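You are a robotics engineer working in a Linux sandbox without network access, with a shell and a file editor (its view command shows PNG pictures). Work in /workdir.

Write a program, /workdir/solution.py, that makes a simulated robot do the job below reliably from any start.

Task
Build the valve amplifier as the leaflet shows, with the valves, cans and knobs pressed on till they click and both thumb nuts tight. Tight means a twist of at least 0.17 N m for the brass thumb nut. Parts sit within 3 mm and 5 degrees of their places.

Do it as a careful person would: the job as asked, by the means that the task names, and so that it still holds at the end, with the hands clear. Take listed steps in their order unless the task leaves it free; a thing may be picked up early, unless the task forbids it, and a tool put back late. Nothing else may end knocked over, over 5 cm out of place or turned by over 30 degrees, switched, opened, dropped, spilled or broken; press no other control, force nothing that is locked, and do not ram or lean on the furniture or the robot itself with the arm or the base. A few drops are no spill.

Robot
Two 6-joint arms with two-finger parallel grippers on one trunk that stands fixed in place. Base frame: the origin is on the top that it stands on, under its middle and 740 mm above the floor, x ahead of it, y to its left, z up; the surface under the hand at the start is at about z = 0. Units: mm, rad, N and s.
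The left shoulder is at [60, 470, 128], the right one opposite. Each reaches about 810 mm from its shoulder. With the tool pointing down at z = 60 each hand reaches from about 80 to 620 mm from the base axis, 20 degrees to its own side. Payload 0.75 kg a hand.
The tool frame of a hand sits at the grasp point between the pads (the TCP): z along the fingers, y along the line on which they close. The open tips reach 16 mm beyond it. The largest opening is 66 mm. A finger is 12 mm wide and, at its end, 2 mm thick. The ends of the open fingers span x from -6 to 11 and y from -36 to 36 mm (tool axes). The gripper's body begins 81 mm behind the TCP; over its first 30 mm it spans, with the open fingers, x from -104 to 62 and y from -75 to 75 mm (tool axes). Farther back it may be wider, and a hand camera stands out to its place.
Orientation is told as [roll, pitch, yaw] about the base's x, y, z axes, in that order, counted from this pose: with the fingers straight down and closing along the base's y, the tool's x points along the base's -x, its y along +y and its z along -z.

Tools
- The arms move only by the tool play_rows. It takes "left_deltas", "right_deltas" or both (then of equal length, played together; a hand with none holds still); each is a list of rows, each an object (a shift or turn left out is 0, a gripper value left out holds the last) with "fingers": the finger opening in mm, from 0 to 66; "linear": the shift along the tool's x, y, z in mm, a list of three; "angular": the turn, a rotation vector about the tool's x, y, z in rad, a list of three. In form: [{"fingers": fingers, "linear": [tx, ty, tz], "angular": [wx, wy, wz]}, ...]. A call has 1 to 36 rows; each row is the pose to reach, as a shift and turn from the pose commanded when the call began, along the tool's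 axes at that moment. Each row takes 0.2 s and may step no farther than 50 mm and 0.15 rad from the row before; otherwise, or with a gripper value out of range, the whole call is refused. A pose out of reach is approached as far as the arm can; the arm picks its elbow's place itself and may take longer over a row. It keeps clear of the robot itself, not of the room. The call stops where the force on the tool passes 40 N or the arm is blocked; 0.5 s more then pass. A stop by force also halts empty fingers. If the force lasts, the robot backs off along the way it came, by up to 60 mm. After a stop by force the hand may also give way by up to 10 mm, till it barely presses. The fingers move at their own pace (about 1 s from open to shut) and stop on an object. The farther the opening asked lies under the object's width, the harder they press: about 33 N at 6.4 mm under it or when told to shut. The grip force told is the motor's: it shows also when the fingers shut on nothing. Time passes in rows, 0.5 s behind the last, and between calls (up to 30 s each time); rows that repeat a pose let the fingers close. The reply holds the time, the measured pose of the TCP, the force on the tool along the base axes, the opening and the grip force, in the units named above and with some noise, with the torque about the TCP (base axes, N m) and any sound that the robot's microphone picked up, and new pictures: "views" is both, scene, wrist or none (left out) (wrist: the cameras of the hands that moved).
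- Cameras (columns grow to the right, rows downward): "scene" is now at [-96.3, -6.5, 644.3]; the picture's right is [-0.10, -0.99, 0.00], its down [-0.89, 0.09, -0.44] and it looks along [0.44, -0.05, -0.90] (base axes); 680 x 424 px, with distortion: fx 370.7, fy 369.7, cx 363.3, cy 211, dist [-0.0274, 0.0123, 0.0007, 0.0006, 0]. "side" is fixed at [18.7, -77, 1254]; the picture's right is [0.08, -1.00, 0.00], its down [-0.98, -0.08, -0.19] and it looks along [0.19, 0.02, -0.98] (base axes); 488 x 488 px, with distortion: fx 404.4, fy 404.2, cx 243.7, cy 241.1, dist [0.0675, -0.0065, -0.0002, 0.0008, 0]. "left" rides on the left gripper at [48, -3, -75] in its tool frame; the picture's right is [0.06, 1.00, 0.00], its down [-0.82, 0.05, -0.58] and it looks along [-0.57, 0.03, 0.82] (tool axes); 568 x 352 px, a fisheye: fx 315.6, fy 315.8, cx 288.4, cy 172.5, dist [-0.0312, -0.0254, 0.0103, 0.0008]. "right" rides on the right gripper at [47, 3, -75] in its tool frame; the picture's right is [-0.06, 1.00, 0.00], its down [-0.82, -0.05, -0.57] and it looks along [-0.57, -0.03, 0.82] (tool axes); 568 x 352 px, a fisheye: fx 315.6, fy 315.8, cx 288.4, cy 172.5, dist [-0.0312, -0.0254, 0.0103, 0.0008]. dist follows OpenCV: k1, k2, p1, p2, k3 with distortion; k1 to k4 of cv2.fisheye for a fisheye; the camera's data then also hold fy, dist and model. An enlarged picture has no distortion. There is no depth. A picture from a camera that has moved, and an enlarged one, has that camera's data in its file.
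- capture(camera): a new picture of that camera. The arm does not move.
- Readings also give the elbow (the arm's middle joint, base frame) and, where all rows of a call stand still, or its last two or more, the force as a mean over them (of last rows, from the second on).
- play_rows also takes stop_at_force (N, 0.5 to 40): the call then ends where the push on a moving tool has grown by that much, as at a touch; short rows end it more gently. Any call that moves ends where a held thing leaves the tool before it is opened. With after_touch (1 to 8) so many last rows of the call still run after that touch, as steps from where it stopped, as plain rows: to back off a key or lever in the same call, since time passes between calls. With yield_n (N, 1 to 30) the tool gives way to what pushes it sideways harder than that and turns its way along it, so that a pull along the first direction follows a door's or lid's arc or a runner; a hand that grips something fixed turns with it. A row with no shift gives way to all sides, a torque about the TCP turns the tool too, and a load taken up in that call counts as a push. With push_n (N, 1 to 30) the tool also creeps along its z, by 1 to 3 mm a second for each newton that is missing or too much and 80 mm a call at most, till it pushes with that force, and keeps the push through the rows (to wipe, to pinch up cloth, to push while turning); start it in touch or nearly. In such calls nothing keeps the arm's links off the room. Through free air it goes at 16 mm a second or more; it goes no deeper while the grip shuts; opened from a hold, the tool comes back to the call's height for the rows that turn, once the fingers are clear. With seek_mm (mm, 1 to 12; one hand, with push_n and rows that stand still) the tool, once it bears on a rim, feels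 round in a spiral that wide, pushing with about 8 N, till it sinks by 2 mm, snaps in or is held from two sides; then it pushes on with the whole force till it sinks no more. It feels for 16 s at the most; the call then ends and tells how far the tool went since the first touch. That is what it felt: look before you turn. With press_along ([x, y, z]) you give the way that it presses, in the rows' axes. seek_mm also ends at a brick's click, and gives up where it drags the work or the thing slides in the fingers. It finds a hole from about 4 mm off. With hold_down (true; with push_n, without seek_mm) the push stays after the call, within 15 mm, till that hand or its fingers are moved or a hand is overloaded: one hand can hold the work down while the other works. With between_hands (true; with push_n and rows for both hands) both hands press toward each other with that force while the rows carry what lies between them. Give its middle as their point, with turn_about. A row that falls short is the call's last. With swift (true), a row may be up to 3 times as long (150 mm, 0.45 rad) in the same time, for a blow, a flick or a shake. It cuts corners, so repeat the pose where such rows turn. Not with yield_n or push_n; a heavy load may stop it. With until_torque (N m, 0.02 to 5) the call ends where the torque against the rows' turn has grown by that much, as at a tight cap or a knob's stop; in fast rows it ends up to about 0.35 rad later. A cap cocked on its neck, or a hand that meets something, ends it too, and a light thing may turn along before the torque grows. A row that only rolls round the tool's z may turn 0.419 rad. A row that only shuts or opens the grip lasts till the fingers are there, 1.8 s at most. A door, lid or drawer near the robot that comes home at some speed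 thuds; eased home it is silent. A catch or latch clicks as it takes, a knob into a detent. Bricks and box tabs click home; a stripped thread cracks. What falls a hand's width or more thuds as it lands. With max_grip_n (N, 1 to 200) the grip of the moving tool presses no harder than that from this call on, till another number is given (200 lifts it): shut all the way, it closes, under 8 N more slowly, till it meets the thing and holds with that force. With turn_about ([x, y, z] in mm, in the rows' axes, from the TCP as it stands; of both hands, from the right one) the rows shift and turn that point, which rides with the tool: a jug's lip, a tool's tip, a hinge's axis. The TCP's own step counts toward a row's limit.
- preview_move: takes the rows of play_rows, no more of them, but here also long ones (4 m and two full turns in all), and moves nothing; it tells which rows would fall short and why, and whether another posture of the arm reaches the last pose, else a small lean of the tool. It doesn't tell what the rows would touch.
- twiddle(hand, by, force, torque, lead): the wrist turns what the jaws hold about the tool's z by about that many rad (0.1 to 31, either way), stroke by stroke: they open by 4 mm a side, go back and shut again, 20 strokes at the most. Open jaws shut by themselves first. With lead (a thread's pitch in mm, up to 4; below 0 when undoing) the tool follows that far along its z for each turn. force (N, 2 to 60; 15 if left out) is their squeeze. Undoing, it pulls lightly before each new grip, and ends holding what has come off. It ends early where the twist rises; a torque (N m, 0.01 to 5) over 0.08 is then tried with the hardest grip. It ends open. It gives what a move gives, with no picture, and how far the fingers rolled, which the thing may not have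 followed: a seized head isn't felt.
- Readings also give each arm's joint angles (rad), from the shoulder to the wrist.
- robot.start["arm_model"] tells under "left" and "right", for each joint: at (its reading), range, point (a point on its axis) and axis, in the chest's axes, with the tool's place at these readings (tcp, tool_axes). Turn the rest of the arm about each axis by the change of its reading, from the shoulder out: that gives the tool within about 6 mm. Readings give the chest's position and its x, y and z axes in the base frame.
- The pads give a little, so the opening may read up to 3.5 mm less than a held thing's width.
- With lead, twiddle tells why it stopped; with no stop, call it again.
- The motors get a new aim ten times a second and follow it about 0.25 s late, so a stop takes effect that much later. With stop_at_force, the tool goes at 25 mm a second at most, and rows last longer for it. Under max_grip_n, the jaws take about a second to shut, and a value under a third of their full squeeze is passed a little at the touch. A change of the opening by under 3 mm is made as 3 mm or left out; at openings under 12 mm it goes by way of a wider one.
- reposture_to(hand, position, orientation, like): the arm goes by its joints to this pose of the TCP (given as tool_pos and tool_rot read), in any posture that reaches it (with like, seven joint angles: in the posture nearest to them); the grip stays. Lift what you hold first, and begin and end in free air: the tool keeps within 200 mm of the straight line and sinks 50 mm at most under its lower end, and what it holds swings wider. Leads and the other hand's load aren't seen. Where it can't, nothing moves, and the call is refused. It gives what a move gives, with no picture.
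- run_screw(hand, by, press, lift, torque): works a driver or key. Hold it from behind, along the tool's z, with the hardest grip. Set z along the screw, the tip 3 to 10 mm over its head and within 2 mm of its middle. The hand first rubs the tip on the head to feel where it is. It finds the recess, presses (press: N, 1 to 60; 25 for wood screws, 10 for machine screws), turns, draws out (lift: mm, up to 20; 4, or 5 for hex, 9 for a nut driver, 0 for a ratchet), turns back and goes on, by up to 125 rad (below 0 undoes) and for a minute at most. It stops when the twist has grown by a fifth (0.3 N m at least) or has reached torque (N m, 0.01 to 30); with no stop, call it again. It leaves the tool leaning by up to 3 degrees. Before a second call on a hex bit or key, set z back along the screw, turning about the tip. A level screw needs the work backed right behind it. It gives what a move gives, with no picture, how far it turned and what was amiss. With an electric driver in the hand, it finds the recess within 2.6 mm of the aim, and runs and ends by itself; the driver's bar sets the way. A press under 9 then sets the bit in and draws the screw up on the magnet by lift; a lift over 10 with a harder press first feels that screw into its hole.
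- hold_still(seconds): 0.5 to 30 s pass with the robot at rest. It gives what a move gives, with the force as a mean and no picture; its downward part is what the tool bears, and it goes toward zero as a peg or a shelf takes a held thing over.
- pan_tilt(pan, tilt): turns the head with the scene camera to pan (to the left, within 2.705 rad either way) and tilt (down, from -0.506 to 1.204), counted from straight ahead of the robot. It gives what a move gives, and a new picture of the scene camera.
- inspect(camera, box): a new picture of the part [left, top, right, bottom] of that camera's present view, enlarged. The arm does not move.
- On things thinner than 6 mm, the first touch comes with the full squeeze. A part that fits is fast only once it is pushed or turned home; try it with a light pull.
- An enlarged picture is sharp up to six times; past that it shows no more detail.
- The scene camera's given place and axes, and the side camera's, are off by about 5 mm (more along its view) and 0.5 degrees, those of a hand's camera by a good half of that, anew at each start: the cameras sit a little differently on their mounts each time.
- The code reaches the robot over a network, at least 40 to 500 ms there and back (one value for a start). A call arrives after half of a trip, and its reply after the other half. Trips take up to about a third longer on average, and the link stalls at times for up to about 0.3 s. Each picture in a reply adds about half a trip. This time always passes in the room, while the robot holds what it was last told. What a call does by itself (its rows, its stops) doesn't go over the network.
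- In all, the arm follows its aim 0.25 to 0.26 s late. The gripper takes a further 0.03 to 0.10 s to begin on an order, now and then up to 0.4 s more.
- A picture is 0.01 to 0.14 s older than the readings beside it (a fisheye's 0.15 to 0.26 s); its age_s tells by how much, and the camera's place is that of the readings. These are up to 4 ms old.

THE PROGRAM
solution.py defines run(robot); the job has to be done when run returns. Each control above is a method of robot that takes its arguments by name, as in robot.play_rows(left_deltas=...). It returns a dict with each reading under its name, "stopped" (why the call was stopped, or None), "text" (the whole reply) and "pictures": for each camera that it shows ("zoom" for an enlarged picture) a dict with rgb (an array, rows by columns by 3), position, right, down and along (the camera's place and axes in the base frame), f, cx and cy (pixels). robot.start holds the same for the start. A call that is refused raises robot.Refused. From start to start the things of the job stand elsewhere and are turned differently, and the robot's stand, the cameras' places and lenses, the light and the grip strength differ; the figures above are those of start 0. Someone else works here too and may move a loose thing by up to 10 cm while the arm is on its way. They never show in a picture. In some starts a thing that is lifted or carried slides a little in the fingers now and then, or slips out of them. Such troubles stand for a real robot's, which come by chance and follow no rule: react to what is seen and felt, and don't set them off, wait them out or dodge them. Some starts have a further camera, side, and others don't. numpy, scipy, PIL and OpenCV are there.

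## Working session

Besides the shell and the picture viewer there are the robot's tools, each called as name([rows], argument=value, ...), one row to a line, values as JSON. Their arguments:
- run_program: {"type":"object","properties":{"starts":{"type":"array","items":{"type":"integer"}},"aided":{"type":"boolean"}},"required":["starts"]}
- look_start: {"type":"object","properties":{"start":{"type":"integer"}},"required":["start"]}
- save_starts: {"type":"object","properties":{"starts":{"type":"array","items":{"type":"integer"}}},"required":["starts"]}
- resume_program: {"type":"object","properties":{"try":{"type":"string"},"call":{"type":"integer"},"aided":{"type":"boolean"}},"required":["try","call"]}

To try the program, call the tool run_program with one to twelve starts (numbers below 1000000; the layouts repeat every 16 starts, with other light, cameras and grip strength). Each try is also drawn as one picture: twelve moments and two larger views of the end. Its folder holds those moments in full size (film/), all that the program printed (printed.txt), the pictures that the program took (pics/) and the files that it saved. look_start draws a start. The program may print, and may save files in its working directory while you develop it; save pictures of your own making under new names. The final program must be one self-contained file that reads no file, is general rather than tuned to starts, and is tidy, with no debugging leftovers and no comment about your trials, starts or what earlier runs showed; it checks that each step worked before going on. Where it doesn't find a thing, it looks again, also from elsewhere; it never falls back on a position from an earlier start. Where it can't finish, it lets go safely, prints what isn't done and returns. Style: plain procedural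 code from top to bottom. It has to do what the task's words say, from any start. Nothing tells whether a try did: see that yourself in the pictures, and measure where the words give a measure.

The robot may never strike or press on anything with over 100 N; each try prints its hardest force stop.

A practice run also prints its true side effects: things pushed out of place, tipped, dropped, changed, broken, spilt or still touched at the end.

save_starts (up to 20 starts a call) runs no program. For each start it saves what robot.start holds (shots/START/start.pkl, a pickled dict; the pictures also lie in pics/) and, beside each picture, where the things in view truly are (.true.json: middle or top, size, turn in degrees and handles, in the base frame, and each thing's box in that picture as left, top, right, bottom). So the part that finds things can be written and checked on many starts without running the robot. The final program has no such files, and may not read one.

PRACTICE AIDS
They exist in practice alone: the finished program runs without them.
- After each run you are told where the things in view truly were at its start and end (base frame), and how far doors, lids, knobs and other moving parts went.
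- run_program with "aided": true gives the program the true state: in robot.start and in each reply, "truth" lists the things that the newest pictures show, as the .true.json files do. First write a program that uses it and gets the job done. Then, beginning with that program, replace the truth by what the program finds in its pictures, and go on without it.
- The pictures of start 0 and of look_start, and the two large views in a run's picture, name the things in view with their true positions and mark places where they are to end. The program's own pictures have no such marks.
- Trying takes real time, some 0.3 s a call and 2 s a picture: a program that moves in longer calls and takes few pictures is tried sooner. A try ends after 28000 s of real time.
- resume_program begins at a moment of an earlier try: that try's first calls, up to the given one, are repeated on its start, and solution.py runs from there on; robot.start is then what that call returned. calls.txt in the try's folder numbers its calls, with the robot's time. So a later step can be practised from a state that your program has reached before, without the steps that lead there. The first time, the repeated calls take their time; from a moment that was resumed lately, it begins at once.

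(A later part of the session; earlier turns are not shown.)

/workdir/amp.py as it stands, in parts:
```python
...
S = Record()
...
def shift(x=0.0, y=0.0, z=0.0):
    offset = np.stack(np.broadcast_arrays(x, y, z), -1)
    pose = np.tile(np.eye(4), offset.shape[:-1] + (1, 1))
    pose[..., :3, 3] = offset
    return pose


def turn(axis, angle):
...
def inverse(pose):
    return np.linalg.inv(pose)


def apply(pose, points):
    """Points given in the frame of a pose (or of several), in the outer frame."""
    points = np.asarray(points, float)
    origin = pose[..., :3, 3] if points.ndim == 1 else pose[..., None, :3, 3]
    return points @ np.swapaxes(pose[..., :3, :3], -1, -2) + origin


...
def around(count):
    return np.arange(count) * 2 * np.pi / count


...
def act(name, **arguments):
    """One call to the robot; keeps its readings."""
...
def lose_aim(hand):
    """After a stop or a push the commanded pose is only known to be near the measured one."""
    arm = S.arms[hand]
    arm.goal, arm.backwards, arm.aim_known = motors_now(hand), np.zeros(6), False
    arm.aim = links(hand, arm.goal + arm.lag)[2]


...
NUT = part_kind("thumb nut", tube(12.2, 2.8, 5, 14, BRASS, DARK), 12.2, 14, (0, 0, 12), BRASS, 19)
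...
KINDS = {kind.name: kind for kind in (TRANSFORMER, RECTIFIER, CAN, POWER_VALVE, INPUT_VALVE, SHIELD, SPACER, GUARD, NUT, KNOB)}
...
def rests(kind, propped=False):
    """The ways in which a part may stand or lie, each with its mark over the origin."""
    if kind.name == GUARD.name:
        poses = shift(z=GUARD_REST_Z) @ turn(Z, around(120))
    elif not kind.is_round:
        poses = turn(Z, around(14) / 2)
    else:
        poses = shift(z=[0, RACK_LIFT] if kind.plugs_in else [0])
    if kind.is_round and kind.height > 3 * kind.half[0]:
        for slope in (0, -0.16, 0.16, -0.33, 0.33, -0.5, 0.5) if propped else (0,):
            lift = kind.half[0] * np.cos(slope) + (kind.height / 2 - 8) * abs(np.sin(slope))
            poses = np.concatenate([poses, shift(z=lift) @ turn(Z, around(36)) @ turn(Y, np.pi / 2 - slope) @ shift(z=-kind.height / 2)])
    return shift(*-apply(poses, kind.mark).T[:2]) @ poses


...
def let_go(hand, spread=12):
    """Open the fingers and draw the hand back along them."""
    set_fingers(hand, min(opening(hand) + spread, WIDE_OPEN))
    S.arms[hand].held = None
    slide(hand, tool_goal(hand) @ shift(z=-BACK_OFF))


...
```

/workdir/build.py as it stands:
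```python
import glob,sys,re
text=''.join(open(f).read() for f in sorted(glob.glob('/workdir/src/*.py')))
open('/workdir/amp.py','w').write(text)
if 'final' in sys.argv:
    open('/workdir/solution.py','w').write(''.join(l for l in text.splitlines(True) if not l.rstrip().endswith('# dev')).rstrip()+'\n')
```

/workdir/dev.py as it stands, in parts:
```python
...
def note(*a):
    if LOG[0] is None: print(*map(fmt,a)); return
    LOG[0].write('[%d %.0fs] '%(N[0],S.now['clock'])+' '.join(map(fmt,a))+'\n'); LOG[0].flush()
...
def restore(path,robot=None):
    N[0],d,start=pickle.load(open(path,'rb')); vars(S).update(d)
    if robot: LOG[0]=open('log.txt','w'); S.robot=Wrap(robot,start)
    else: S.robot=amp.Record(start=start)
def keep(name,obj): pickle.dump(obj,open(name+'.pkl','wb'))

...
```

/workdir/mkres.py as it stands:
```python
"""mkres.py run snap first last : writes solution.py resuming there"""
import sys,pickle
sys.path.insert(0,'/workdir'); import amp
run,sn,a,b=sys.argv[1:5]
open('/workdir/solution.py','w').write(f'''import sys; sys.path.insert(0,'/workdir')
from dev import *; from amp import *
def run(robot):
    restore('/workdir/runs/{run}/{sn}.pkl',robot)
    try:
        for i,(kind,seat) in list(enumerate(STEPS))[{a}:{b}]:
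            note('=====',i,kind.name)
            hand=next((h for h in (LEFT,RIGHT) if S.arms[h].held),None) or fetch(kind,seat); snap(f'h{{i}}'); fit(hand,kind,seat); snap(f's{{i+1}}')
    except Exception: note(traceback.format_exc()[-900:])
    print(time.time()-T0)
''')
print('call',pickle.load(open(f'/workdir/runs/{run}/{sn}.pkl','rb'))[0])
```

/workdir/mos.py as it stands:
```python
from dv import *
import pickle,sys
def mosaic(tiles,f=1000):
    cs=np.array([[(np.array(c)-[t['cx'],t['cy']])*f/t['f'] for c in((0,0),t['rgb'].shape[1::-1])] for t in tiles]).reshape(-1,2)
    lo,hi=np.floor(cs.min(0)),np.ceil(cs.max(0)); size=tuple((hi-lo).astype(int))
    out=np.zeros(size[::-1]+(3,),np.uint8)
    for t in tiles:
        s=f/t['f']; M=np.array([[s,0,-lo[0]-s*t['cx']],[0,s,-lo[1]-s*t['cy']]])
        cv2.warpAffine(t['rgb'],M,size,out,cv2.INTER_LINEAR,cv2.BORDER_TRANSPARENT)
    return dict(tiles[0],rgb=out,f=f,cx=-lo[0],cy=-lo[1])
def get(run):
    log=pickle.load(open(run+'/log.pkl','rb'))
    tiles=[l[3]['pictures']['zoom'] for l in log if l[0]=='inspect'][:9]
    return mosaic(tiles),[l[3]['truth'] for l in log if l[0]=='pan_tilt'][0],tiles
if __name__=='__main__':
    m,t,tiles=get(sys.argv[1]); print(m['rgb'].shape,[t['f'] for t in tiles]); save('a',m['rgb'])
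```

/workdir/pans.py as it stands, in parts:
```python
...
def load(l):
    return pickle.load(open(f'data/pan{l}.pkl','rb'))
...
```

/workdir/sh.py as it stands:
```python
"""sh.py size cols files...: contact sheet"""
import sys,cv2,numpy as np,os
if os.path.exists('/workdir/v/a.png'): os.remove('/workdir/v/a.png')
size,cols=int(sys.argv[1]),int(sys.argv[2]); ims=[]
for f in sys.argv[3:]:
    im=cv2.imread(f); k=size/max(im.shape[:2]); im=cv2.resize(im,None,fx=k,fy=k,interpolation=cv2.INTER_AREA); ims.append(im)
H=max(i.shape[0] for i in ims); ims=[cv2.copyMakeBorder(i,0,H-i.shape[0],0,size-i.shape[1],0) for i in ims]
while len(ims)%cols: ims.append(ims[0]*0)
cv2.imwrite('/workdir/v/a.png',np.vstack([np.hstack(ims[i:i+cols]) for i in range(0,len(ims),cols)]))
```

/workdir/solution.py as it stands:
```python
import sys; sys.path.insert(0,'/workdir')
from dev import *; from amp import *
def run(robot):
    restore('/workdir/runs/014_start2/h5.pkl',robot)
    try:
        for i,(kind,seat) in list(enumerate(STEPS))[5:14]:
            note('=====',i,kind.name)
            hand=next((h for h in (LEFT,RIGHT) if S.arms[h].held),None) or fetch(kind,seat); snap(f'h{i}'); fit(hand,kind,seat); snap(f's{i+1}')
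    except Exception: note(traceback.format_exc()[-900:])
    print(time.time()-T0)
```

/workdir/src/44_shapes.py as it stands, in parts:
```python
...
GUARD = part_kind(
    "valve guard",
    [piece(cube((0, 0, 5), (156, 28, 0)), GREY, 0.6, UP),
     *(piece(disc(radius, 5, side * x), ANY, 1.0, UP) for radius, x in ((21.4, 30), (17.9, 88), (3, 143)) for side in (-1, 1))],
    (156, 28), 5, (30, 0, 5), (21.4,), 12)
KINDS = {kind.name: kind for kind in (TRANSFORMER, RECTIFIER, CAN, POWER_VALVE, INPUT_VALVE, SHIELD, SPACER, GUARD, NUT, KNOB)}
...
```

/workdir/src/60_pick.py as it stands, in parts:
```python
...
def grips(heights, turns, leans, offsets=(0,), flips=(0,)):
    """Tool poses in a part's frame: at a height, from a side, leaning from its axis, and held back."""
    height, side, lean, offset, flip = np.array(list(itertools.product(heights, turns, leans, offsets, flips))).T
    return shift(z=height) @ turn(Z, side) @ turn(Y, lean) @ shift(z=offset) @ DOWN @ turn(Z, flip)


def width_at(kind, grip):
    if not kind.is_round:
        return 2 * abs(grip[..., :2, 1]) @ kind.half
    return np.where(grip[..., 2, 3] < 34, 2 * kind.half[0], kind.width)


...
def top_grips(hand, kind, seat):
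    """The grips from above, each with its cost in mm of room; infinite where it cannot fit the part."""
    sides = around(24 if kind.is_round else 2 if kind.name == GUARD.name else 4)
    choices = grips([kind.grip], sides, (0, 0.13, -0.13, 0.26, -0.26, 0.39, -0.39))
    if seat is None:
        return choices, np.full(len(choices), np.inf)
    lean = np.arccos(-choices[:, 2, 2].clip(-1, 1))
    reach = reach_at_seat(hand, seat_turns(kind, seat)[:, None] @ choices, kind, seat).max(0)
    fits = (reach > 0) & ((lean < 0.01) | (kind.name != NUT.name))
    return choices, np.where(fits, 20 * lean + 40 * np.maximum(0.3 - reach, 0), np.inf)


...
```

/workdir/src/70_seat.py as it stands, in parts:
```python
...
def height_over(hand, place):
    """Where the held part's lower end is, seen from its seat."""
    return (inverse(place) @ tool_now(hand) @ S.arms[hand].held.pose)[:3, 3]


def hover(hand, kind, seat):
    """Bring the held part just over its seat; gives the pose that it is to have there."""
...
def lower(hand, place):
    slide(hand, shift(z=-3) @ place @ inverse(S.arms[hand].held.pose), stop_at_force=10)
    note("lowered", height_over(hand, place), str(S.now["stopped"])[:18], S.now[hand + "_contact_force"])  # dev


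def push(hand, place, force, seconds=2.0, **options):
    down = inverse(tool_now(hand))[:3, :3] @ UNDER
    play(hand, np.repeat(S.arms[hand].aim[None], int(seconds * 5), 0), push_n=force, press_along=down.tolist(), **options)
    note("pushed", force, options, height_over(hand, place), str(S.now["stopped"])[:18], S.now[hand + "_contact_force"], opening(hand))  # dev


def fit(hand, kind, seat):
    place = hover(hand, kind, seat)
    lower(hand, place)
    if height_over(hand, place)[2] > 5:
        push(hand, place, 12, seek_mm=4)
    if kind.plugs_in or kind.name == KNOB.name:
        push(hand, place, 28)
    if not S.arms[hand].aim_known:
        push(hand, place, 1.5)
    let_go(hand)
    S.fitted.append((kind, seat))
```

```bash
cd /workdir && ls runs | tail -8; ls runs/015_start2 runs/015_start2/seen | tail -60; tail -30 runs/015_start2/log.txt; tail -15 runs/015_start2/acts.txt | cut -c1-330
```

```text
009_start33
009_start38
010_start2
011_start2
012_start2
013_start2
014_start2
015_start2
0483_last0.jpg
0489_held.pkl
0489_held0.jpg
0496_held.pkl
0496_held0.jpg
0502_meet.pkl
0502_meet0.jpg
0513_held.pkl
0513_held0.jpg
0516_held.pkl
0516_held0.jpg
0516_held1.jpg
0519_held.pkl
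0519_held0.jpg
0519_held1.jpg
0534_examine.pkl
0534_examine0.jpg
0534_examine1.jpg
0540_last.pkl
0540_last0.jpg
0546_held.pkl
0546_held0.jpg
0549_held.pkl
0549_held0.jpg
0549_held1.jpg
0564_examine.pkl
0564_examine0.jpg
0564_examine1.jpg
0568_last.pkl
0568_last0.jpg
0574_held.pkl
0574_held0.jpg
0577_held.pkl
0577_held0.jpg
0577_held1.jpg
0594_examine.pkl
0594_examine0.jpg
0594_examine1.jpg
0599_last.pkl
0599_last0.jpg
0605_held.pkl
0605_held0.jpg
0608_held.pkl
0608_held0.jpg
0608_held1.jpg
0622_examine.pkl
0622_examine0.jpg
0622_examine1.jpg
0627_last.pkl
0627_last0.jpg
0633_held.pkl
0633_held0.jpg
0636_held.pkl
0636_held0.jpg
0636_held1.jpg
0652_examine.pkl
0652_examine0.jpg
0652_examine1.jpg
0656_last.pkl
0656_last0.jpg
[636 1372s] held right [0.64 0.48] [ 0.29  0.58  0.86 -0.    0.    0.  ] [0.56, 0.56, 0.56, 0.56]
[637 1376s]    settle right [ 0.4  -0.67  0.27] [-0.72 -1.55  2.68  5.18 -4.47  1.53]
[638 1378s]    settle right [-0.71  1.02 -0.33] [-2.04 -2.41  1.68 -2.76 -2.1  -5.26]
[639 1380s]    settle right [-0.11  0.62 -1.52] [-1.89 -2.74 -2.    0.5   3.65 -3.75]
[640 1382s]    settle right [-0.89 -1.09 -0.63] [ 1.36  2.49 -5.03 -1.02  0.17  7.8 ]
[641 1384s] lowered [-0.3   0.89 55.24] stopped in row 3 ( [-1.7, -0.7, -1.7]
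[642 1405s] pushed 12 {'seek_mm': 4} [-0.12 -0.14 -1.42] None [1.6, -3.5, 11.0] 17.60
[643 1408s] pushed 1.50 {} [-0.6  -0.36 -1.35] None [2.5, -3.4, 6.2] 17.60
[645 1412s] snapshot s13 645
[645 1412s] ===== 13 valve guard
[645 1412s]   grip right to fit it [ 0.  0. 12.  0. -0.  0.] room -5.40 -5.40 cost 0.00 reach 0.31 0
[646 1413s]   travel right [ 469.15 -107.36  247.5 ] ways 7 lack 0 [10.2 54. ]
[649 1419s]   travel right [ 385.89 -184.8   210.26] ways 1 lack 0 [54. 54.]
[652 1427s] examined valve guard 0.85 [ 479.29 -100.95   18.29] [-0.47  0.16 -0.24] [ 0. -0.  1.]
[652 1427s]   grip right to fit it [ 0.  0. 12.  0. -0.  0.] room -5.82 -5.82 cost 0.00 reach 0.31 285
[652 1427s]   travel right [ 484.73 -104.85   88.77] ways 7 lack 0 [54.   12.43]
[654 1438s]    settle right [ 0.99 -1.3  -3.73] [  3.54   0.09 -12.63  -1.85  13.07  -2.44]
[655 1440s]    settle right [-0.32 -0.37  0.14] [-0.16 -2.13  4.47  0.8  -6.61  3.64]
[656 1440s] last look 0.69 [-0.02 -0.12  0.18]
[659 1446s] descended [-2.23  3.73 -4.17] [-11.24  -0.1    5.61] None
[659 1446s] Traceback (most recent call last):
  File "solution.py", line 8, in run
    hand=next((h for h in (LEFT,RIGHT) if S.arms[h].held),None) or fetch(kind,seat); snap(f'h{i}'); fit(hand,kind,seat); snap(f's{i+1}')
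                                                                   ~~~~~^^^^^^^^^^^
  File "/workdir/amp.py", line 1409, in fetch
    use = pick(plan.hand, part, bound_for)
  File "/workdir/amp.py", line 1287, in pick
    raise Trouble(f"the fingers met something before they were round the {kind.name}")
amp.Trouble: the fingers met something before they were round the valve guard

645 play_rows {'right_deltas': 5} t=1411.9 p=[314.0, -254.5, 137.1] F=[0.8, 0.3, -2.8] w=29.4 g=0.1 stop=None 
646 reposture_to {'hand': 'right'} t=1413.2 p=[314.6, -253.5, 137.5] F=[-0.6, 0.1, 1.7] w=29.4 g=0.1 stop=None 
647 play_rows {'right_deltas': 18, 'fingers': 66.0} t=1418.2 p=[470.7, -109.9, 243.6] F=[-4.0, -4.0, -2.4] w=65.6 g=0.1 stop=None 
648 play_rows {'right_deltas': 1, 'fingers': 66.0} t=1419.3 p=[470.8, -109.8, 243.7] F=[-3.5, -2.8, -1.0] w=65.6 g=0.0 stop=None 
649 inspect {'camera': 'right', 'box': [108, 16, 468, 236]}
650 play_rows {'right_deltas': 25, 'fingers': 66.0} t=1426.3 p=[386.7, -187.1, 208.0] F=[4.2, 3.7, 1.0] w=65.6 g=0.0 stop=None 
651 play_rows {'right_deltas': 1, 'fingers': 66.0} t=1427.4 p=[386.6, -187.2, 208.0] F=[4.2, 2.7, 1.1] w=65.6 g=0.1 stop=None 
652 inspect {'camera': 'right', 'box': [100, 0, 437, 225]}
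653 play_rows {'right_deltas': 22} t=1436.1 p=[486.2, -111.3, 84.5] F=[-6.7, -4.9, -1.5] w=65.6 g=0.1 stop=None 
654 play_rows {'right_deltas': 6} t=1438.2 p=[479.8, -105.1, 68.3] F=[1.6, 0.9, 1.2] w=65.6 g=0.1 stop=None 
655 play_rows {'right_deltas': 6} t=1440.3 p=[478.5, -104.2, 72.2] F=[-1.5, -0.8, 0.8] w=65.6 g=0.0 stop=None 
656 inspect {'camera': 'right', 'box': [155, 0, 412, 314]}
657 play_rows {'right_deltas': 1, 'fingers': 64.0} t=1442.5 p=[478.6, -104.1, 71.6] F=[-1.6, -1.0, 0.8] w=65.6 g=0.0 stop=None 
658 play_rows {'right_deltas': 2} t=1443.7 p=[479.6, -104.9, 63.1] F=[7.9, 3.9, 9.2] w=65.6 g=0.1 stop=None 
659 play_rows {'right_deltas': 5, 'stop_at_force': 12} t=1446.3 p=[482.5, -106.0, 31.3] F=[4.4, 1.3, 4.8] w=65.6 g=0.0 stop=None 
```

```bash
cd /workdir && ls runs/015_start2 runs/015_start2/film; ls runs/*.png 2>/dev/null | tail -3; ls start0/pics
```

```text
runs/015_start2:
acts.txt
calls.txt
film
film.png
h10.pkl
h11.pkl
h12.pkl
h5.pkl
h6.pkl
h7.pkl
h8.pkl
h9.pkl
log.txt
pics
printed.txt
s10.pkl
s11.pkl
s12.pkl
s13.pkl
s6.pkl
s7.pkl
s8.pkl
s9.pkl
seen
solution.py

runs/015_start2/film:
00_431s.png
01_486s.png
02_540s.png
03_605s.png
04_677s.png
05_754s.png
06_889s.png
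07_988s.png
08_1097s.png
09_1222s.png
10_1356s.png
11_1446s.png
000_left.json
000_left.png
000_right.json
000_right.png
000_scene.json
000_scene.png
000_side.json
000_side.png
```

View /workdir/runs/015_start2/film/11_1446s.png

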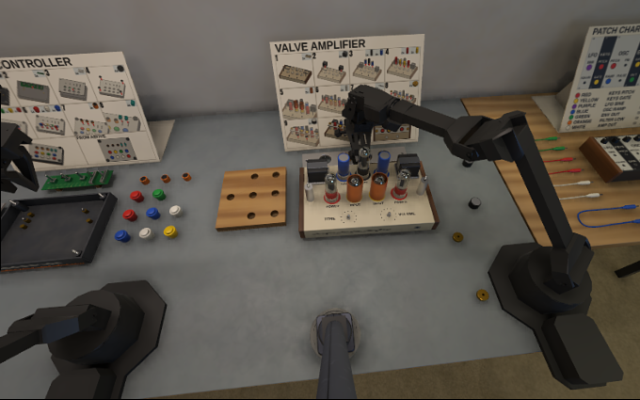

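View /workdir/runs/015_start2/film.png

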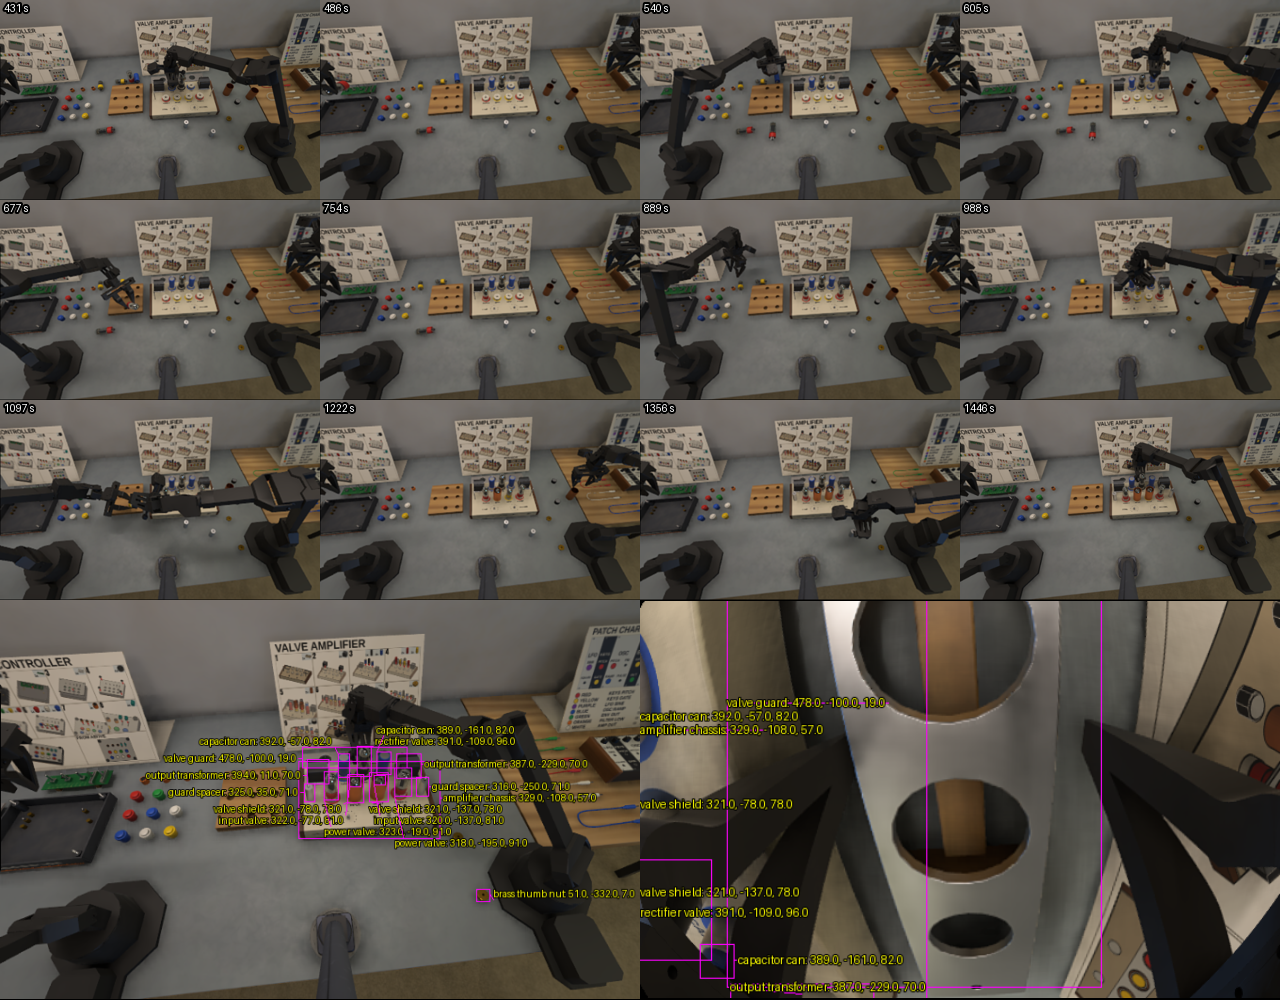

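```bash
cd /workdir && cat pans.py | head -40; python3 - <<'E'
import pickle,numpy as np,json,glob
L=pickle.load(open('data/layouts.pkl','rb'))
print(type(L), type(L[0]))
print(L[0] if not isinstance(L[0],dict) else {k:(v if len(str(v))<300 else str(v)[:300]) for k,v in L[0].items()})
E
```

```text
from dev import *; from amp import *
from mos import get
import amp
def load(l):
    return pickle.load(open(f'data/pan{l}.pkl','rb'))
def use(l):
    d=load(l); S.chassis=d['chassis']; S.white={SCENE:d['white']}; S.scene_pose=d['view'].pose; return d['view'],d['truth']
if __name__=='__main__':
  for s in range(16,32):
    m,t,tiles=get(f'runs/00{7 if s<24 else 8}_start{s}')
    v=Record(camera=SCENE,rgb=m['rgb'],f=m['f'],centre=np.array([m['cx'],m['cy']]),pose=given_pose(m),hidden_by=[])
    S.chassis=match_sockets(v,dark_spots(v,pixels_per_mm(v,(300,-100,50))))[0]
    try: v.pose,pts,px=sight_chassis(v)
    except Trouble as e: print(e); pts=[]
    w=plate_colour(v)
    print(s%16,v.rgb.shape,len(pts),S.chassis[:2,3]-t[0]['centre'][:2],v.pose[:3,3]-m['position'],w)
    pickle.dump(dict(view=v,chassis=S.chassis,white=w,truth=t),open(f'data/pan{s%16}.pkl','wb'))
<class 'dict'> <class 'list'>
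[{'name': 'amplifier chassis', 'centre': [247.0, -153.0, 57.0], 'size': [344.0, 200.0, 114.0], 'yaw': -178.0, 'tilt': 0, 'foot_top_z': [0.0, 114.0]}, {'name': 'valve guard', 'centre': [478.0, -101.0, 19.0], 'size': [312.0, 56.0, 5.0], 'yaw': -93.0, 'tilt': 0, 'foot_top_z': [16.0, 21.0]}, {'name': 'output transformer', 'centre': [507.0, -389.0, 25.0], 'size': [52.0, 46.0, 50.0], 'yaw': 93.0, 'tilt': 0, 'foot_top_z': [0.0, 50.0]}, {'name': 'valve shield', 'centre': [346.0, -376.0, 33.0], 'size': [40.0, 39.0, 66.0], 'yaw': -163.0, 'tilt': 0, 'foot_top_z': [0.0, 66.0]}, {'name': 'guard spacer', 'centre': [311.0, -477.0, 26.0], 'size': [20.0, 20.0, 52.0], 'yaw': -139.0, 'tilt': 0, 'foot_top_z': [0.0, 52.0]}, {'name': 'output transformer', 'centre': [615.0, -507.0, 25.0], 'size': [52.0, 46.0, 50.0], 'yaw': -157.0, 'tilt': 0, 'foot_top_z': [0.0, 50.0]}, {'name': 'valve shield', 'centre': [190.0, -410.0, 33.0], 'size': [40.0, 39.0, 66.0], 'yaw': 74.0, 'tilt': 0, 'foot_top_z': [0.0, 66.0]}, {'name': 'guard spacer', 'centre': [361.0, -287.0, 26.0], 'size': [20.0, 20.0, 52.0], 'yaw': -63.0, 'tilt': 0, 'foot_top_z': [0.0, 52.0]}, {'name': 'rectifier valve', 'centre': [208.0, 152.0, 16.0], 'size': [32.0, 32.0, 99.0], 'yaw': 64.0, 'tilt': 91, 'foot_top_z': [-1.0, 32.0]}, {'name': 'capacitor can', 'centre': [451.0, 79.0, 15.0], 'size': [30.0, 30.0, 71.0], 'yaw': -7.0, 'tilt': 90, 'foot_top_z': [0.0, 30.0]}, {'name': 'capacitor can', 'centre': [468.0, 304.0, 15.0], 'size': [30.0, 30.0, 71.0], 'yaw': 89.0, 'tilt': 90, 'foot_top_z': [-6.0, 36.0]}, {'name': 'input valve', 'centre': [222.0, 7.0, 15.0], 'size': [29.0, 29.0, 69.0], 'yaw': -71.0, 'tilt': 92, 'foot_top_z': [-5.0, 34.0]}, {'name': 'input valve', 'centre': [142.0, 108.0, 15.0], 'size': [29.0, 29.0, 69.0], 'yaw': 65.0, 'tilt': 92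, 'foot_top_z': [-4.0, 33.0]}, {'name': 'power valve', 'centre': [351.0, 23.0, 15.0], 'size': [31.0, 31.0, 89.0], 'yaw': -11.0, 'tilt': 91, 'foot_top_z': [-1.0, 32.0]}, {'name': 'power valve', 'centre': [252.0, 139.0, 15.0], 'size': [31.0, 31.0, 89.0], 'yaw': 163.0, 'tilt': 91, 'foot_top_z': [-4.0, 34.0]}, {'name': 'brass thumb nut', 'centre': [230.0, -340.0, 7.0], 'size': [25.0, 25.0, 14.0], 'yaw': -162.0, 'tilt': 0, 'foot_top_z': [0.0, 14.0]}]
```

```bash
cd /workdir && python3 - <<'E'
from dev import *; from amp import *
L=pickle.load(open('data/layouts.pkl','rb'))
for l in range(16):
    c=L[l][0]; g=[t for t in L[l] if 'valve guard'==t['name']][0]
    C=shift(*c['centre'][:2])@turn(Z,np.radians(c['yaw']))
    p=apply(inverse(C),g['centre'])
    G=shift(*g['centre'][:2])@turn(Z,np.radians(g['yaw']))
    print(l,c['centre'][:2],c['yaw'],'guard',g['centre'],g['yaw'],'in chassis',p.round(),'rect in guard',apply(inverse(G)@C,(0,62,0)).round(), 'nut seats',apply(C,[(-143,-8,0),(143,-8,0)])[:,:2].round().tolist())
E
```

```text
0 [247.0, -153.0] -178.0 guard [478.0, -101.0, 19.0] -93.0 in chassis [-233.  -44.   19.] rect in guard [ 126. -223.    0.] nut seats [[390.0, -140.0], [104.0, -150.0]]
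1 [315.0, -150.0] -90.0 guard [478.0, -157.0, 19.0] -94.0 in chassis [  7. 163.  19.] rect in guard [   0. -101.    0.] nut seats [[307.0, -7.0], [307.0, -293.0]]
2 [329.0, -107.0] -92.0 guard [478.0, -100.0, 19.0] -90.0 in chassis [-12. 149.  19.] rect in guard [  9. -87.   0.] nut seats [[326.0, 36.0], [316.0, -250.0]]
3 [315.0, -100.0] -90.0 guard [478.0, -100.0, 19.0] -90.0 in chassis [  0. 163.  19.] rect in guard [  -0. -101.    0.] nut seats [[307.0, 43.0], [307.0, -243.0]]
4 [197.0, -178.0] -180.0 guard [456.0, -125.0, 19.0] -89.0 in chassis [-259.  -53.   19.] rect in guard [ 110. -261.    0.] nut seats [[340.0, -170.0], [54.0, -170.0]]
5 [210.0, -101.0] -91.0 guard [457.0, -76.0, 19.0] -95.0 in chassis [-29. 247.  19.] rect in guard [  42. -182.    0.] nut seats [[204.0, 42.0], [200.0, -244.0]]
6 [315.0, -100.0] -90.0 guard [475.0, -70.0, 19.0] -89.0 in chassis [-30. 160.  19.] rect in guard [ 28. -99.   0.] nut seats [[307.0, 43.0], [307.0, -243.0]]
7 [315.0, -100.0] -90.0 guard [464.0, -96.0, 19.0] -91.0 in chassis [ -4. 149.  19.] rect in guard [  6. -87.   0.] nut seats [[307.0, 43.0], [307.0, -243.0]]
8 [315.0, -100.0] -90.0 guard [483.0, -70.0, 19.0] -90.0 in chassis [-30. 168.  19.] rect in guard [  30. -106.    0.] nut seats [[307.0, 43.0], [307.0, -243.0]]
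9 [295.0, -129.0] 89.0 guard [473.0, -103.0, 19.0] -88.0 in chassis [  29. -178.   19.] rect in guard [  17. -241.    0.] nut seats [[301.0, -272.0], [305.0, 14.0]]
10 [313.0, -98.0] -86.0 guard [479.0, -99.0, 19.0] -89.0 in chassis [ 13. 166.  19.] rect in guard [  -7. -104.    0.] nut seats [[295.0, 44.0], [315.0, -241.0]]
11 [320.0, -95.0] -86.0 guard [480.0, -115.0, 19.0] -90.0 in chassis [ 31. 158.  19.] rect in guard [-24. -98.   0.] nut seats [[302.0, 47.0], [322.0, -238.0]]
12 [315.0, -100.0] -90.0 guard [483.0, -131.0, 19.0] -93.0 in chassis [ 31. 168.  19.] rect in guard [ -25. -107.    0.] nut seats [[307.0, 43.0], [307.0, -243.0]]
13 [247.0, -119.0] -88.0 guard [398.0, -104.0, 19.0] -89.0 in chassis [-10. 151.  19.] rect in guard [ 11. -89.   0.] nut seats [[234.0, 24.0], [244.0, -262.0]]
14 [315.0, -100.0] -90.0 guard [478.0, -100.0, 19.0] -90.0 in chassis [  0. 163.  19.] rect in guard [  -0. -101.    0.] nut seats [[307.0, 43.0], [307.0, -243.0]]
15 [315.0, -100.0] -90.0 guard [481.0, -113.0, 19.0] -89.0 in chassis [ 13. 166.  19.] rect in guard [ -15. -104.    0.] nut seats [[307.0, 43.0], [307.0, -243.0]]
```

```bash
cd /workdir && python3 - <<'E'
import re
p='src/60_pick.py'; s=open(p).read()
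s=s.replace('''    sides = around(24 if kind.is_round else 2 if kind.name == GUARD.name else 4)
    choices = grips([kind.grip], sides, (0, 0.13, -0.13, 0.26, -0.26, 0.39, -0.39))
''','''    if kind.name == GUARD.name:
        choices = (grips([kind.grip], around(2), (0, 0.13, -0.13))[:, None] @ turn(X, np.linspace(-0.18, 0.18, 7))).reshape(-1, 4, 4)
    else:
        choices = grips([kind.grip], around(24 if kind.is_round else 4), (0, 0.13, -0.13, 0.26, -0.26, 0.39, -0.39))
''')
open(p,'w').write(s)
p='src/44_shapes.py'; s=open(p).read()
s=s.replace("(156, 28), 5, (30, 0, 5), (21.4,), 12)","(156, 28), 5, (30, 0, 5), (21.4,), 10)")
open(p,'w').write(s)
E
python3 build.py && python3 mkres.py 015_start2 s13 13 14
```

```text
call 645
```

resume_program(try="015_start2", call=645)

```text
start 2: the program ran to its end; ended at 1450 s after 17 calls; force stops 0; side effects: amp guard is still touched; picture: runs/016_start2/film.png
truly, at the start (base frame, mm): amplifier chassis middle [329.0, -108.0, 57.0], turned -92.0 degrees; valve guard middle [478.0, -100.0, 19.0], turned -90.0 degrees; output transformer middle [484.0, -315.0, 25.0], turned 56.0 degrees; valve shield middle [315.0, -485.0, 33.0], turned 23.0 degrees; guard spacer middle [124.0, -214.0, 26.0], turned -19.0 degrees; output transformer middle [544.0, -443.0, 25.0], turned -120.0 degrees; valve shield middle [356.0, -365.0, 33.0], turned 2.0 degrees; guard spacer middle [180.0, -102.0, 26.0], turned -26.0 degrees; rectifier valve middle [328.0, 325.0, 16.0], turned 164.0 degrees; capacitor can middle [105.0, 128.0, 15.0], turned 137.0 degrees; capacitor can middle [506.0, 143.0, 15.0], turned 98.0 degrees; input valve middle [495.0, 234.0, 15.0], turned 172.0 degrees; input valve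 middle [475.0, 351.0, 15.0], turned 102.0 degrees; power valve middle [497.0, 172.0, 45.0], turned -10.0 degrees; power valve middle [191.0, 280.0, 15.0], turned 92.0 degrees; brass thumb nut middle [51.0, -332.0, 7.0], turned 162.0 degrees
truly, at the end (base frame, mm): amplifier chassis middle [329.0, -108.0, 57.0], turned -92.0 degrees; valve guard middle [477.0, -100.0, 19.0], turned -90.0 degrees; output transformer middle [387.0, -229.0, 70.0], turned 88.0 degrees; valve shield middle [321.0, -137.0, 78.0], turned 153.0 degrees; guard spacer middle [316.0, -250.0, 71.0], turned -10.0 degrees; output transformer middle [394.0, 11.0, 70.0], turned -92.0 degrees; valve shield middle [321.0, -78.0, 78.0], turned 113.0 degrees; guard spacer middle [325.0, 35.0, 71.0], turned -87.0 degrees; rectifier valve middle [391.0, -109.0, 96.0], turned 11.0 degrees; capacitor can middle [392.0, -57.0, 82.0], turned 1.0 degrees; capacitor can middle [389.0, -161.0, 82.0], turned -92.0 degrees; input valve middle [320.0, -137.0, 81.0], turned -10.0 degrees; input valve middle [322.0, -77.0, 81.0], turned -73.0 degrees; power valve middle [323.0, -19.0, 91.0], turned -127.0 degrees; power valve middle [318.0, -195.0, 91.0], turned -28.0 degrees; brass thumb nut middle [51.0, -332.0, 7.0], turned 162.0 degrees
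345.8113145828247
```

```bash
cd /workdir && cat runs/016_start2/log.txt; tail -8 runs/016_start2/acts.txt | cut -c1-330
```

```text
[645 1412s] ===== 13 valve guard
[645 1412s]   grip right to fit it [ 0.    0.   12.   -0.2  -0.28 -3.11] room 5.17 5.17 cost 4.43 reach 0.19 0
[646 1413s]   travel right [ 469.15 -107.36  247.5 ] ways 7 lack 0 [10.2 54. ]
[649 1419s]   travel right [ 385.89 -184.8   210.26] ways 1 lack 0 [54. 54.]
[652 1427s] examined valve guard 0.84 [ 479.3  -100.84   18.19] [-0.47  0.26 -0.33] [-0. -0.  1.]
[652 1427s]   grip right to fit it [ 0.    0.   12.   -0.2  -0.19 -3.12] room 0.17 1.77 cost 3.53 reach 0.30 263
[652 1427s]   travel right [ 489.97 -110.76   87.6 ] ways 7 lack 0 [54.   24.16]
[654 1436s]    settle right [-0.05 -2.68 -4.84] [  2.46  -0.21 -15.45   3.66   7.86   2.83]
[655 1438s]    settle right [ 0.95  0.07 -1.61] [ 1.11 -9.99 13.31 -0.54 -7.35 -3.07]
[656 1440s]    settle right [0.63 0.56 2.02] [ 0.22  0.3   6.12 -0.94 -2.32  3.24]
[657 1442s]    settle right [-0.48 -0.06  1.22] [ -0.52   8.16 -11.19   0.24   7.54  -4.94]
[658 1442s] last look 0.68 [-0.03  0.12  0.04]
[661 1448s] descended [-1.33  0.05  0.6 ] [ 0.02 -0.36 -4.97] None
[662 1450s] closed right 55.00 [ 2.7  -2.03  9.73 -0.2   0.19 -3.12]
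[662 1450s] Traceback (most recent call last):
  File "solution.py", line 8, in run
    hand=next((h for h in (LEFT,RIGHT) if S.arms[h].held),None) or fetch(kind,seat); snap(f'h{i}'); fit(hand,kind,seat); snap(f's{i+1}')
                                                                   ~~~~~^^^^^^^^^^^
  File "/workdir/amp.py", line 1411, in fetch
    use = pick(plan.hand, part, bound_for)
  File "/workdir/amp.py", line 1290, in pick
    close_on(hand, kind, part.pose)
    ~~~~~~~~^^^^^^^^^^^^^^^^^^^^^^^
  File "/workdir/amp.py", line 1240, in close_on
    check_grip(hand)
    ~~~~~~~~~~^^^^^^
  File "/workdir/amp.py", line 1233, in check_grip
    raise Trouble(f"the {hand} hand does not hold the {held.kind.name} as it should")
amp.Trouble: the right hand does not hold the valve guard as it should

655 play_rows {'right_deltas': 6} t=1437.7 p=[484.8, -109.2, 69.7] F=[-6.3, -4.8, -1.2] w=65.6 g=0.0 stop=None 
656 play_rows {'right_deltas': 6} t=1439.8 p=[484.5, -108.7, 73.3] F=[0.6, 1.0, 0.6] w=65.6 g=0.0 stop=None 
657 play_rows {'right_deltas': 6} t=1441.9 p=[483.4, -109.3, 72.5] F=[1.0, -0.1, 1.8] w=65.6 g=0.1 stop=None 
658 inspect {'camera': 'right', 'box': [137, 0, 408, 295]}
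659 play_rows {'right_deltas': 1, 'fingers': 66.0} t=1444.0 p=[483.2, -109.2, 71.6] F=[0.5, 0.9, 1.9] w=65.6 g=0.0 stop=None 
660 play_rows {'right_deltas': 2} t=1445.2 p=[483.0, -107.8, 65.7] F=[5.0, 3.4, 0.6] w=65.6 g=0.1 stop=None 
661 play_rows {'right_deltas': 5, 'stop_at_force': 12} t=1448.4 p=[478.3, -101.7, 26.6] F=[0.1, 0.2, 1.0] w=65.6 g=0.0 stop=None 
662 play_rows {'right_deltas': 1, 'fingers': 0.0} t=1450.2 p=[477.6, -101.7, 25.2] F=[-5.8, -5.1, 1.1] w=55.0 g=28.1 stop=None 
```

```bash
cd /workdir && python3 - <<'E'
p='src/60_pick.py'; s=open(p).read()
s=s.replace('''        return 2 * abs(grip[..., :2, 1]) @ kind.half
''','''        return 2 * kind.half[abs(grip[..., :2, 1]).argmax(-1)]
''')
open(p,'w').write(s)
p='dev.py'; s=open(p).read()
s=s.replace('''vars(S).update(d)
''','''vars(S).update(d)
    for p in S.loose+[a.held for a in S.arms.values() if a.held]: p.kind=amp.KINDS[p.kind.name]
    S.fitted=[(amp.KINDS[k.name],s) for k,s in S.fitted]
''')
open(p,'w').write(s)
E
python3 build.py && python3 mkres.py 015_start2 s13 13 14
```

```text
call 645
```

resume_program(try="015_start2", call=645)

```text
start 2: the program ran to its end; ended at 1481 s after 28 calls; force stops 0; side effects: none; picture: runs/017_start2/film.png
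truly, at the start (base frame, mm): amplifier chassis middle [329.0, -108.0, 57.0], turned -92.0 degrees; valve guard middle [478.0, -100.0, 19.0], turned -90.0 degrees; output transformer middle [484.0, -315.0, 25.0], turned 56.0 degrees; valve shield middle [315.0, -485.0, 33.0], turned 23.0 degrees; guard spacer middle [124.0, -214.0, 26.0], turned -19.0 degrees; output transformer middle [544.0, -443.0, 25.0], turned -120.0 degrees; valve shield middle [356.0, -365.0, 33.0], turned 2.0 degrees; guard spacer middle [180.0, -102.0, 26.0], turned -26.0 degrees; rectifier valve middle [328.0, 325.0, 16.0], turned 164.0 degrees; capacitor can middle [105.0, 128.0, 15.0], turned 137.0 degrees; capacitor can middle [506.0, 143.0, 15.0], turned 98.0 degrees; input valve middle [495.0, 234.0, 15.0], turned 172.0 degrees; input valve middle [475.0, 351.0, 15.0], turned 102.0 degrees; power valve middle [497.0, 172.0, 45.0], turned -10.0 degrees; power valve middle [191.0, 280.0, 15.0], turned 92.0 degrees; brass thumb nut middle [51.0, -332.0, 7.0], turned 162.0 degrees
truly, at the end (base frame, mm): amplifier chassis middle [329.0, -108.0, 57.0], turned -92.0 degrees; valve guard middle [321.0, -107.0, 101.0], turned 88.0 degrees; output transformer middle [387.0, -229.0, 70.0], turned 88.0 degrees; valve shield middle [321.0, -137.0, 78.0], turned 153.0 degrees; guard spacer middle [316.0, -250.0, 71.0], turned -10.0 degrees; output transformer middle [394.0, 11.0, 70.0], turned -92.0 degrees; valve shield middle [321.0, -78.0, 78.0], turned 113.0 degrees; guard spacer middle [325.0, 35.0, 71.0], turned -87.0 degrees; rectifier valve middle [391.0, -109.0, 96.0], turned 11.0 degrees; capacitor can middle [392.0, -57.0, 82.0], turned 1.0 degrees; capacitor can middle [389.0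, -161.0, 82.0], turned -92.0 degrees; input valve middle [320.0, -137.0, 81.0], turned -10.0 degrees; input valve middle [322.0, -77.0, 81.0], turned -73.0 degrees; power valve middle [323.0, -19.0, 91.0], turned -127.0 degrees; power valve middle [318.0, -195.0, 91.0], turned -28.0 degrees; brass thumb nut middle [51.0, -332.0, 7.0], turned 162.0 degrees
43.76768636703491
```

```bash
cd /workdir && tail -22 runs/017_start2/log.txt; tail -12 runs/017_start2/acts.txt | cut -c1-330; python3 sh.py 400 3 runs/017_start2/seen/*held*.jpg
```

```text
[646 1413s]   travel right [ 469.15 -107.36  247.5 ] ways 7 lack 0 [10.2 54. ]
[649 1419s]   travel right [ 385.89 -184.8   210.26] ways 1 lack 0 [54. 54.]
[652 1428s] examined valve guard 0.85 [ 479.24 -100.83   18.24] [-0.52  0.28 -0.28] [ 0. -0.  1.]
[652 1428s]   grip right to fit it [ 0.    0.   10.   -0.2  -0.28 -3.11] room 4.35 4.35 cost 4.43 reach 0.20 243
[652 1428s]   travel right [ 492.55 -110.82   85.18] ways 7 lack 0 [54.  30.1]
[654 1436s]    settle right [-0.75 -3.13 -5.03] [  4.67   3.99 -25.39  -2.6   10.11   6.99]
[655 1438s]    settle right [ 0.74 -0.14 -1.17] [-0.85 -9.96 15.8   5.12 -9.32 -4.98]
[656 1440s]    settle right [ 0.43  0.54 -0.25] [-0.68 -2.98  5.12  1.04 -0.5  -1.18]
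[657 1442s]    settle right [-0.97 -0.09 -1.48] [ -0.5    3.86 -12.59  -1.04   6.83   1.05]
[658 1442s] last look 0.72 [-0.06  0.11  0.07]
[661 1449s] descended [-1.23 -0.26 -1.17] [-1.85 -2.34  3.37] None
[662 1451s] closed right 54.70 [ 2.65 -1.49 10.09 -0.21  0.28 -3.11]
[664 1453s] held right [0.7] [-0.44  0.27 -0.51 -0.   -0.01 -0.  ] [0.7, 0.7, 0.68, 0.7]
[664 1453s] snapshot h13 664
[664 1453s] turn 9.69 -9.89 0.29 [ 1.04  0.37  1.49 -0.23  1.35  2.69]
[664 1453s]   travel right [ 321.48 -110.06  165.35] ways 9 lack 0 [10.84 20.  ]
[667 1463s] held right [0.65 0.67] [-0.28  0.54  0.88 -0.    0.   -0.  ] [0.66, 0.66, 0.66, 0.66]
[668 1469s]    settle right [-0.76  1.66  0.7 ] [-1.06 -1.58  5.57 -5.3  -1.65 -6.48]
[669 1471s]    settle right [-0.76  0.26  1.79] [-1.58  2.61  2.15 -0.47 -3.33 -0.69]
[670 1473s]    settle right [-0.46 -0.05 -0.22] [-1.06  0.61 -1.75  0.51  0.56 -2.19]
[671 1476s] lowered [ 0.41 -0.64  0.85] None [-1.1, 0.2, 4.4]
[673 1480s] snapshot s14 673
662 play_rows {'right_deltas': 1, 'fingers': 0.0} t=1450.8 p=[478.6, -101.9, 25.8] F=[-5.6, -4.3, 1.2] w=54.7 g=29.0 stop=None 
663 play_rows {'right_deltas': 5} t=1452.7 p=[476.5, -102.8, 60.3] F=[-0.1, -0.7, -4.0] w=54.7 g=28.8 stop=None 
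664 inspect {'camera': 'right', 'box': [91, 0, 444, 345]}
665 play_rows {'right_deltas': 32} t=1463.0 p=[321.4, -111.3, 162.7] F=[2.5, 2.3, -0.5] w=54.7 g=28.4 stop=None 
666 inspect {'camera': 'right', 'box': [90, 0, 446, 346]}
667 inspect {'camera': 'scene', 'box': [311, 158, 476, 201]}
668 play_rows {'right_deltas': 6} t=1469.2 p=[321.3, -110.4, 155.0] F=[-0.4, -1.6, -1.5] w=54.7 g=28.8 stop=None 
669 play_rows {'right_deltas': 6} t=1471.2 p=[321.3, -111.8, 156.1] F=[0.6, 1.3, 0.4] w=54.7 g=28.8 stop=None 
670 play_rows {'right_deltas': 6} t=1473.3 p=[321.6, -112.1, 154.1] F=[-0.8, 0.1, -0.2] w=54.7 g=28.1 stop=None 
671 play_rows {'right_deltas': 6, 'stop_at_force': 10} t=1476.4 p=[322.9, -111.7, 108.6] F=[-1.1, 0.2, 4.4] w=54.4 g=28.0 stop=None 
672 play_rows {'right_deltas': 1, 'fingers': 66.0} t=1478.5 p=[322.9, -111.6, 108.7] F=[-1.9, -0.9, -0.2] w=65.9 g=0.0 stop=None 
673 play_rows {'right_deltas': 5} t=1480.3 p=[315.3, -106.1, 146.7] F=[0.3, 0.0, -1.6] w=65.9 g=0.0 stop=None 
```

View /workdir/v/a.png

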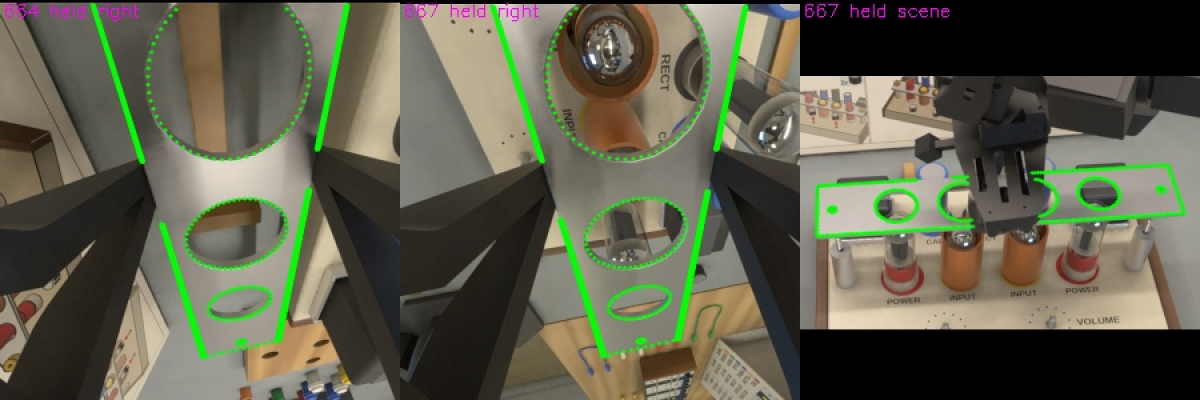

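```bash
cd /workdir && python3 - <<'E'
p='src/70_seat.py'; s=open(p).read()
s=s.replace('''def fit(hand, kind, seat):
    place = hover(hand, kind, seat)
    lower(hand, place)
''','''def screw_on(hand, place):
    push(hand, place, 6, seek_mm=3)
    push(hand, place, 1.5)
    for _ in range(4):
        reply = act("twiddle", hand=hand, by=15, force=15, torque=0.25, lead=0.8)
        note("twiddled", height_over(hand, place), reply["stopped"], reply["text"][-400:])  # dev
        if reply["stopped"]:
            break
    lose_aim(hand)


def fit(hand, kind, seat):
    place = hover(hand, kind, seat)
    lower(hand, place)
    if kind.name == NUT.name:
        screw_on(hand, place)
        let_go(hand)
        S.fitted.append((kind, seat))
        return
''')
open(p,'w').write(s)
E
python3 build.py && python3 mkres.py 017_start2 s14 14 18
```

```text
call 673
```

resume_program(try="017_start2", call=673)

```text
start 2: the program ran to its end; ended at 1904 s after 82 calls; force stops 0; side effects: none; picture: runs/018_start2/film.png
truly, at the start (base frame, mm): amplifier chassis middle [329.0, -108.0, 57.0], turned -92.0 degrees; valve guard middle [478.0, -100.0, 19.0], turned -90.0 degrees; output transformer middle [484.0, -315.0, 25.0], turned 56.0 degrees; valve shield middle [315.0, -485.0, 33.0], turned 23.0 degrees; guard spacer middle [124.0, -214.0, 26.0], turned -19.0 degrees; output transformer middle [544.0, -443.0, 25.0], turned -120.0 degrees; valve shield middle [356.0, -365.0, 33.0], turned 2.0 degrees; guard spacer middle [180.0, -102.0, 26.0], turned -26.0 degrees; rectifier valve middle [328.0, 325.0, 16.0], turned 164.0 degrees; capacitor can middle [105.0, 128.0, 15.0], turned 137.0 degrees; capacitor can middle [506.0, 143.0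, 15.0], turned 98.0 degrees; input valve middle [495.0, 234.0, 15.0], turned 172.0 degrees; input valve middle [475.0, 351.0, 15.0], turned 102.0 degrees; power valve middle [497.0, 172.0, 45.0], turned -10.0 degrees; power valve middle [191.0, 280.0, 15.0], turned 92.0 degrees; brass thumb nut middle [51.0, -332.0, 7.0], turned 162.0 degrees
truly, at the end (base frame, mm): amplifier chassis middle [329.0, -108.0, 57.0], turned -92.0 degrees; valve guard middle [321.0, -108.0, 99.0], turned 88.0 degrees; output transformer middle [387.0, -229.0, 70.0], turned 88.0 degrees; valve shield middle [321.0, -137.0, 78.0], turned 153.0 degrees; guard spacer middle [316.0, -250.0, 71.0], turned -10.0 degrees; output transformer middle [394.0, 11.0, 70.0], turned -92.0 degrees; valve shield middle [321.0, -78.0, 78.0], turned 113.0 degrees; guard spacer middle [326.0, 35.0, 71.0], turned -87.0 degrees; rectifier valve middle [391.0, -110.0, 96.0], turned 11.0 degrees; capacitor can middle [393.0, -58.0, 82.0], turned 1.0 degrees; capacitor can middle [389.0, -162.0, 82.0], turned -92.0 degrees; input valve middle [320.0, -137.0, 81.0], turned -10.0 degrees; input valve middle [322.0, -77.0, 81.0], turned -73.0 degrees; power valve middle [324.0, -19.0, 91.0], turned -128.0 degrees; power valve middle [318.0, -195.0, 91.0], turned -28.0 degrees; brass thumb nut middle [51.0, -332.0, 7.0], turned 162.0 degrees
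333.11080622673035
```

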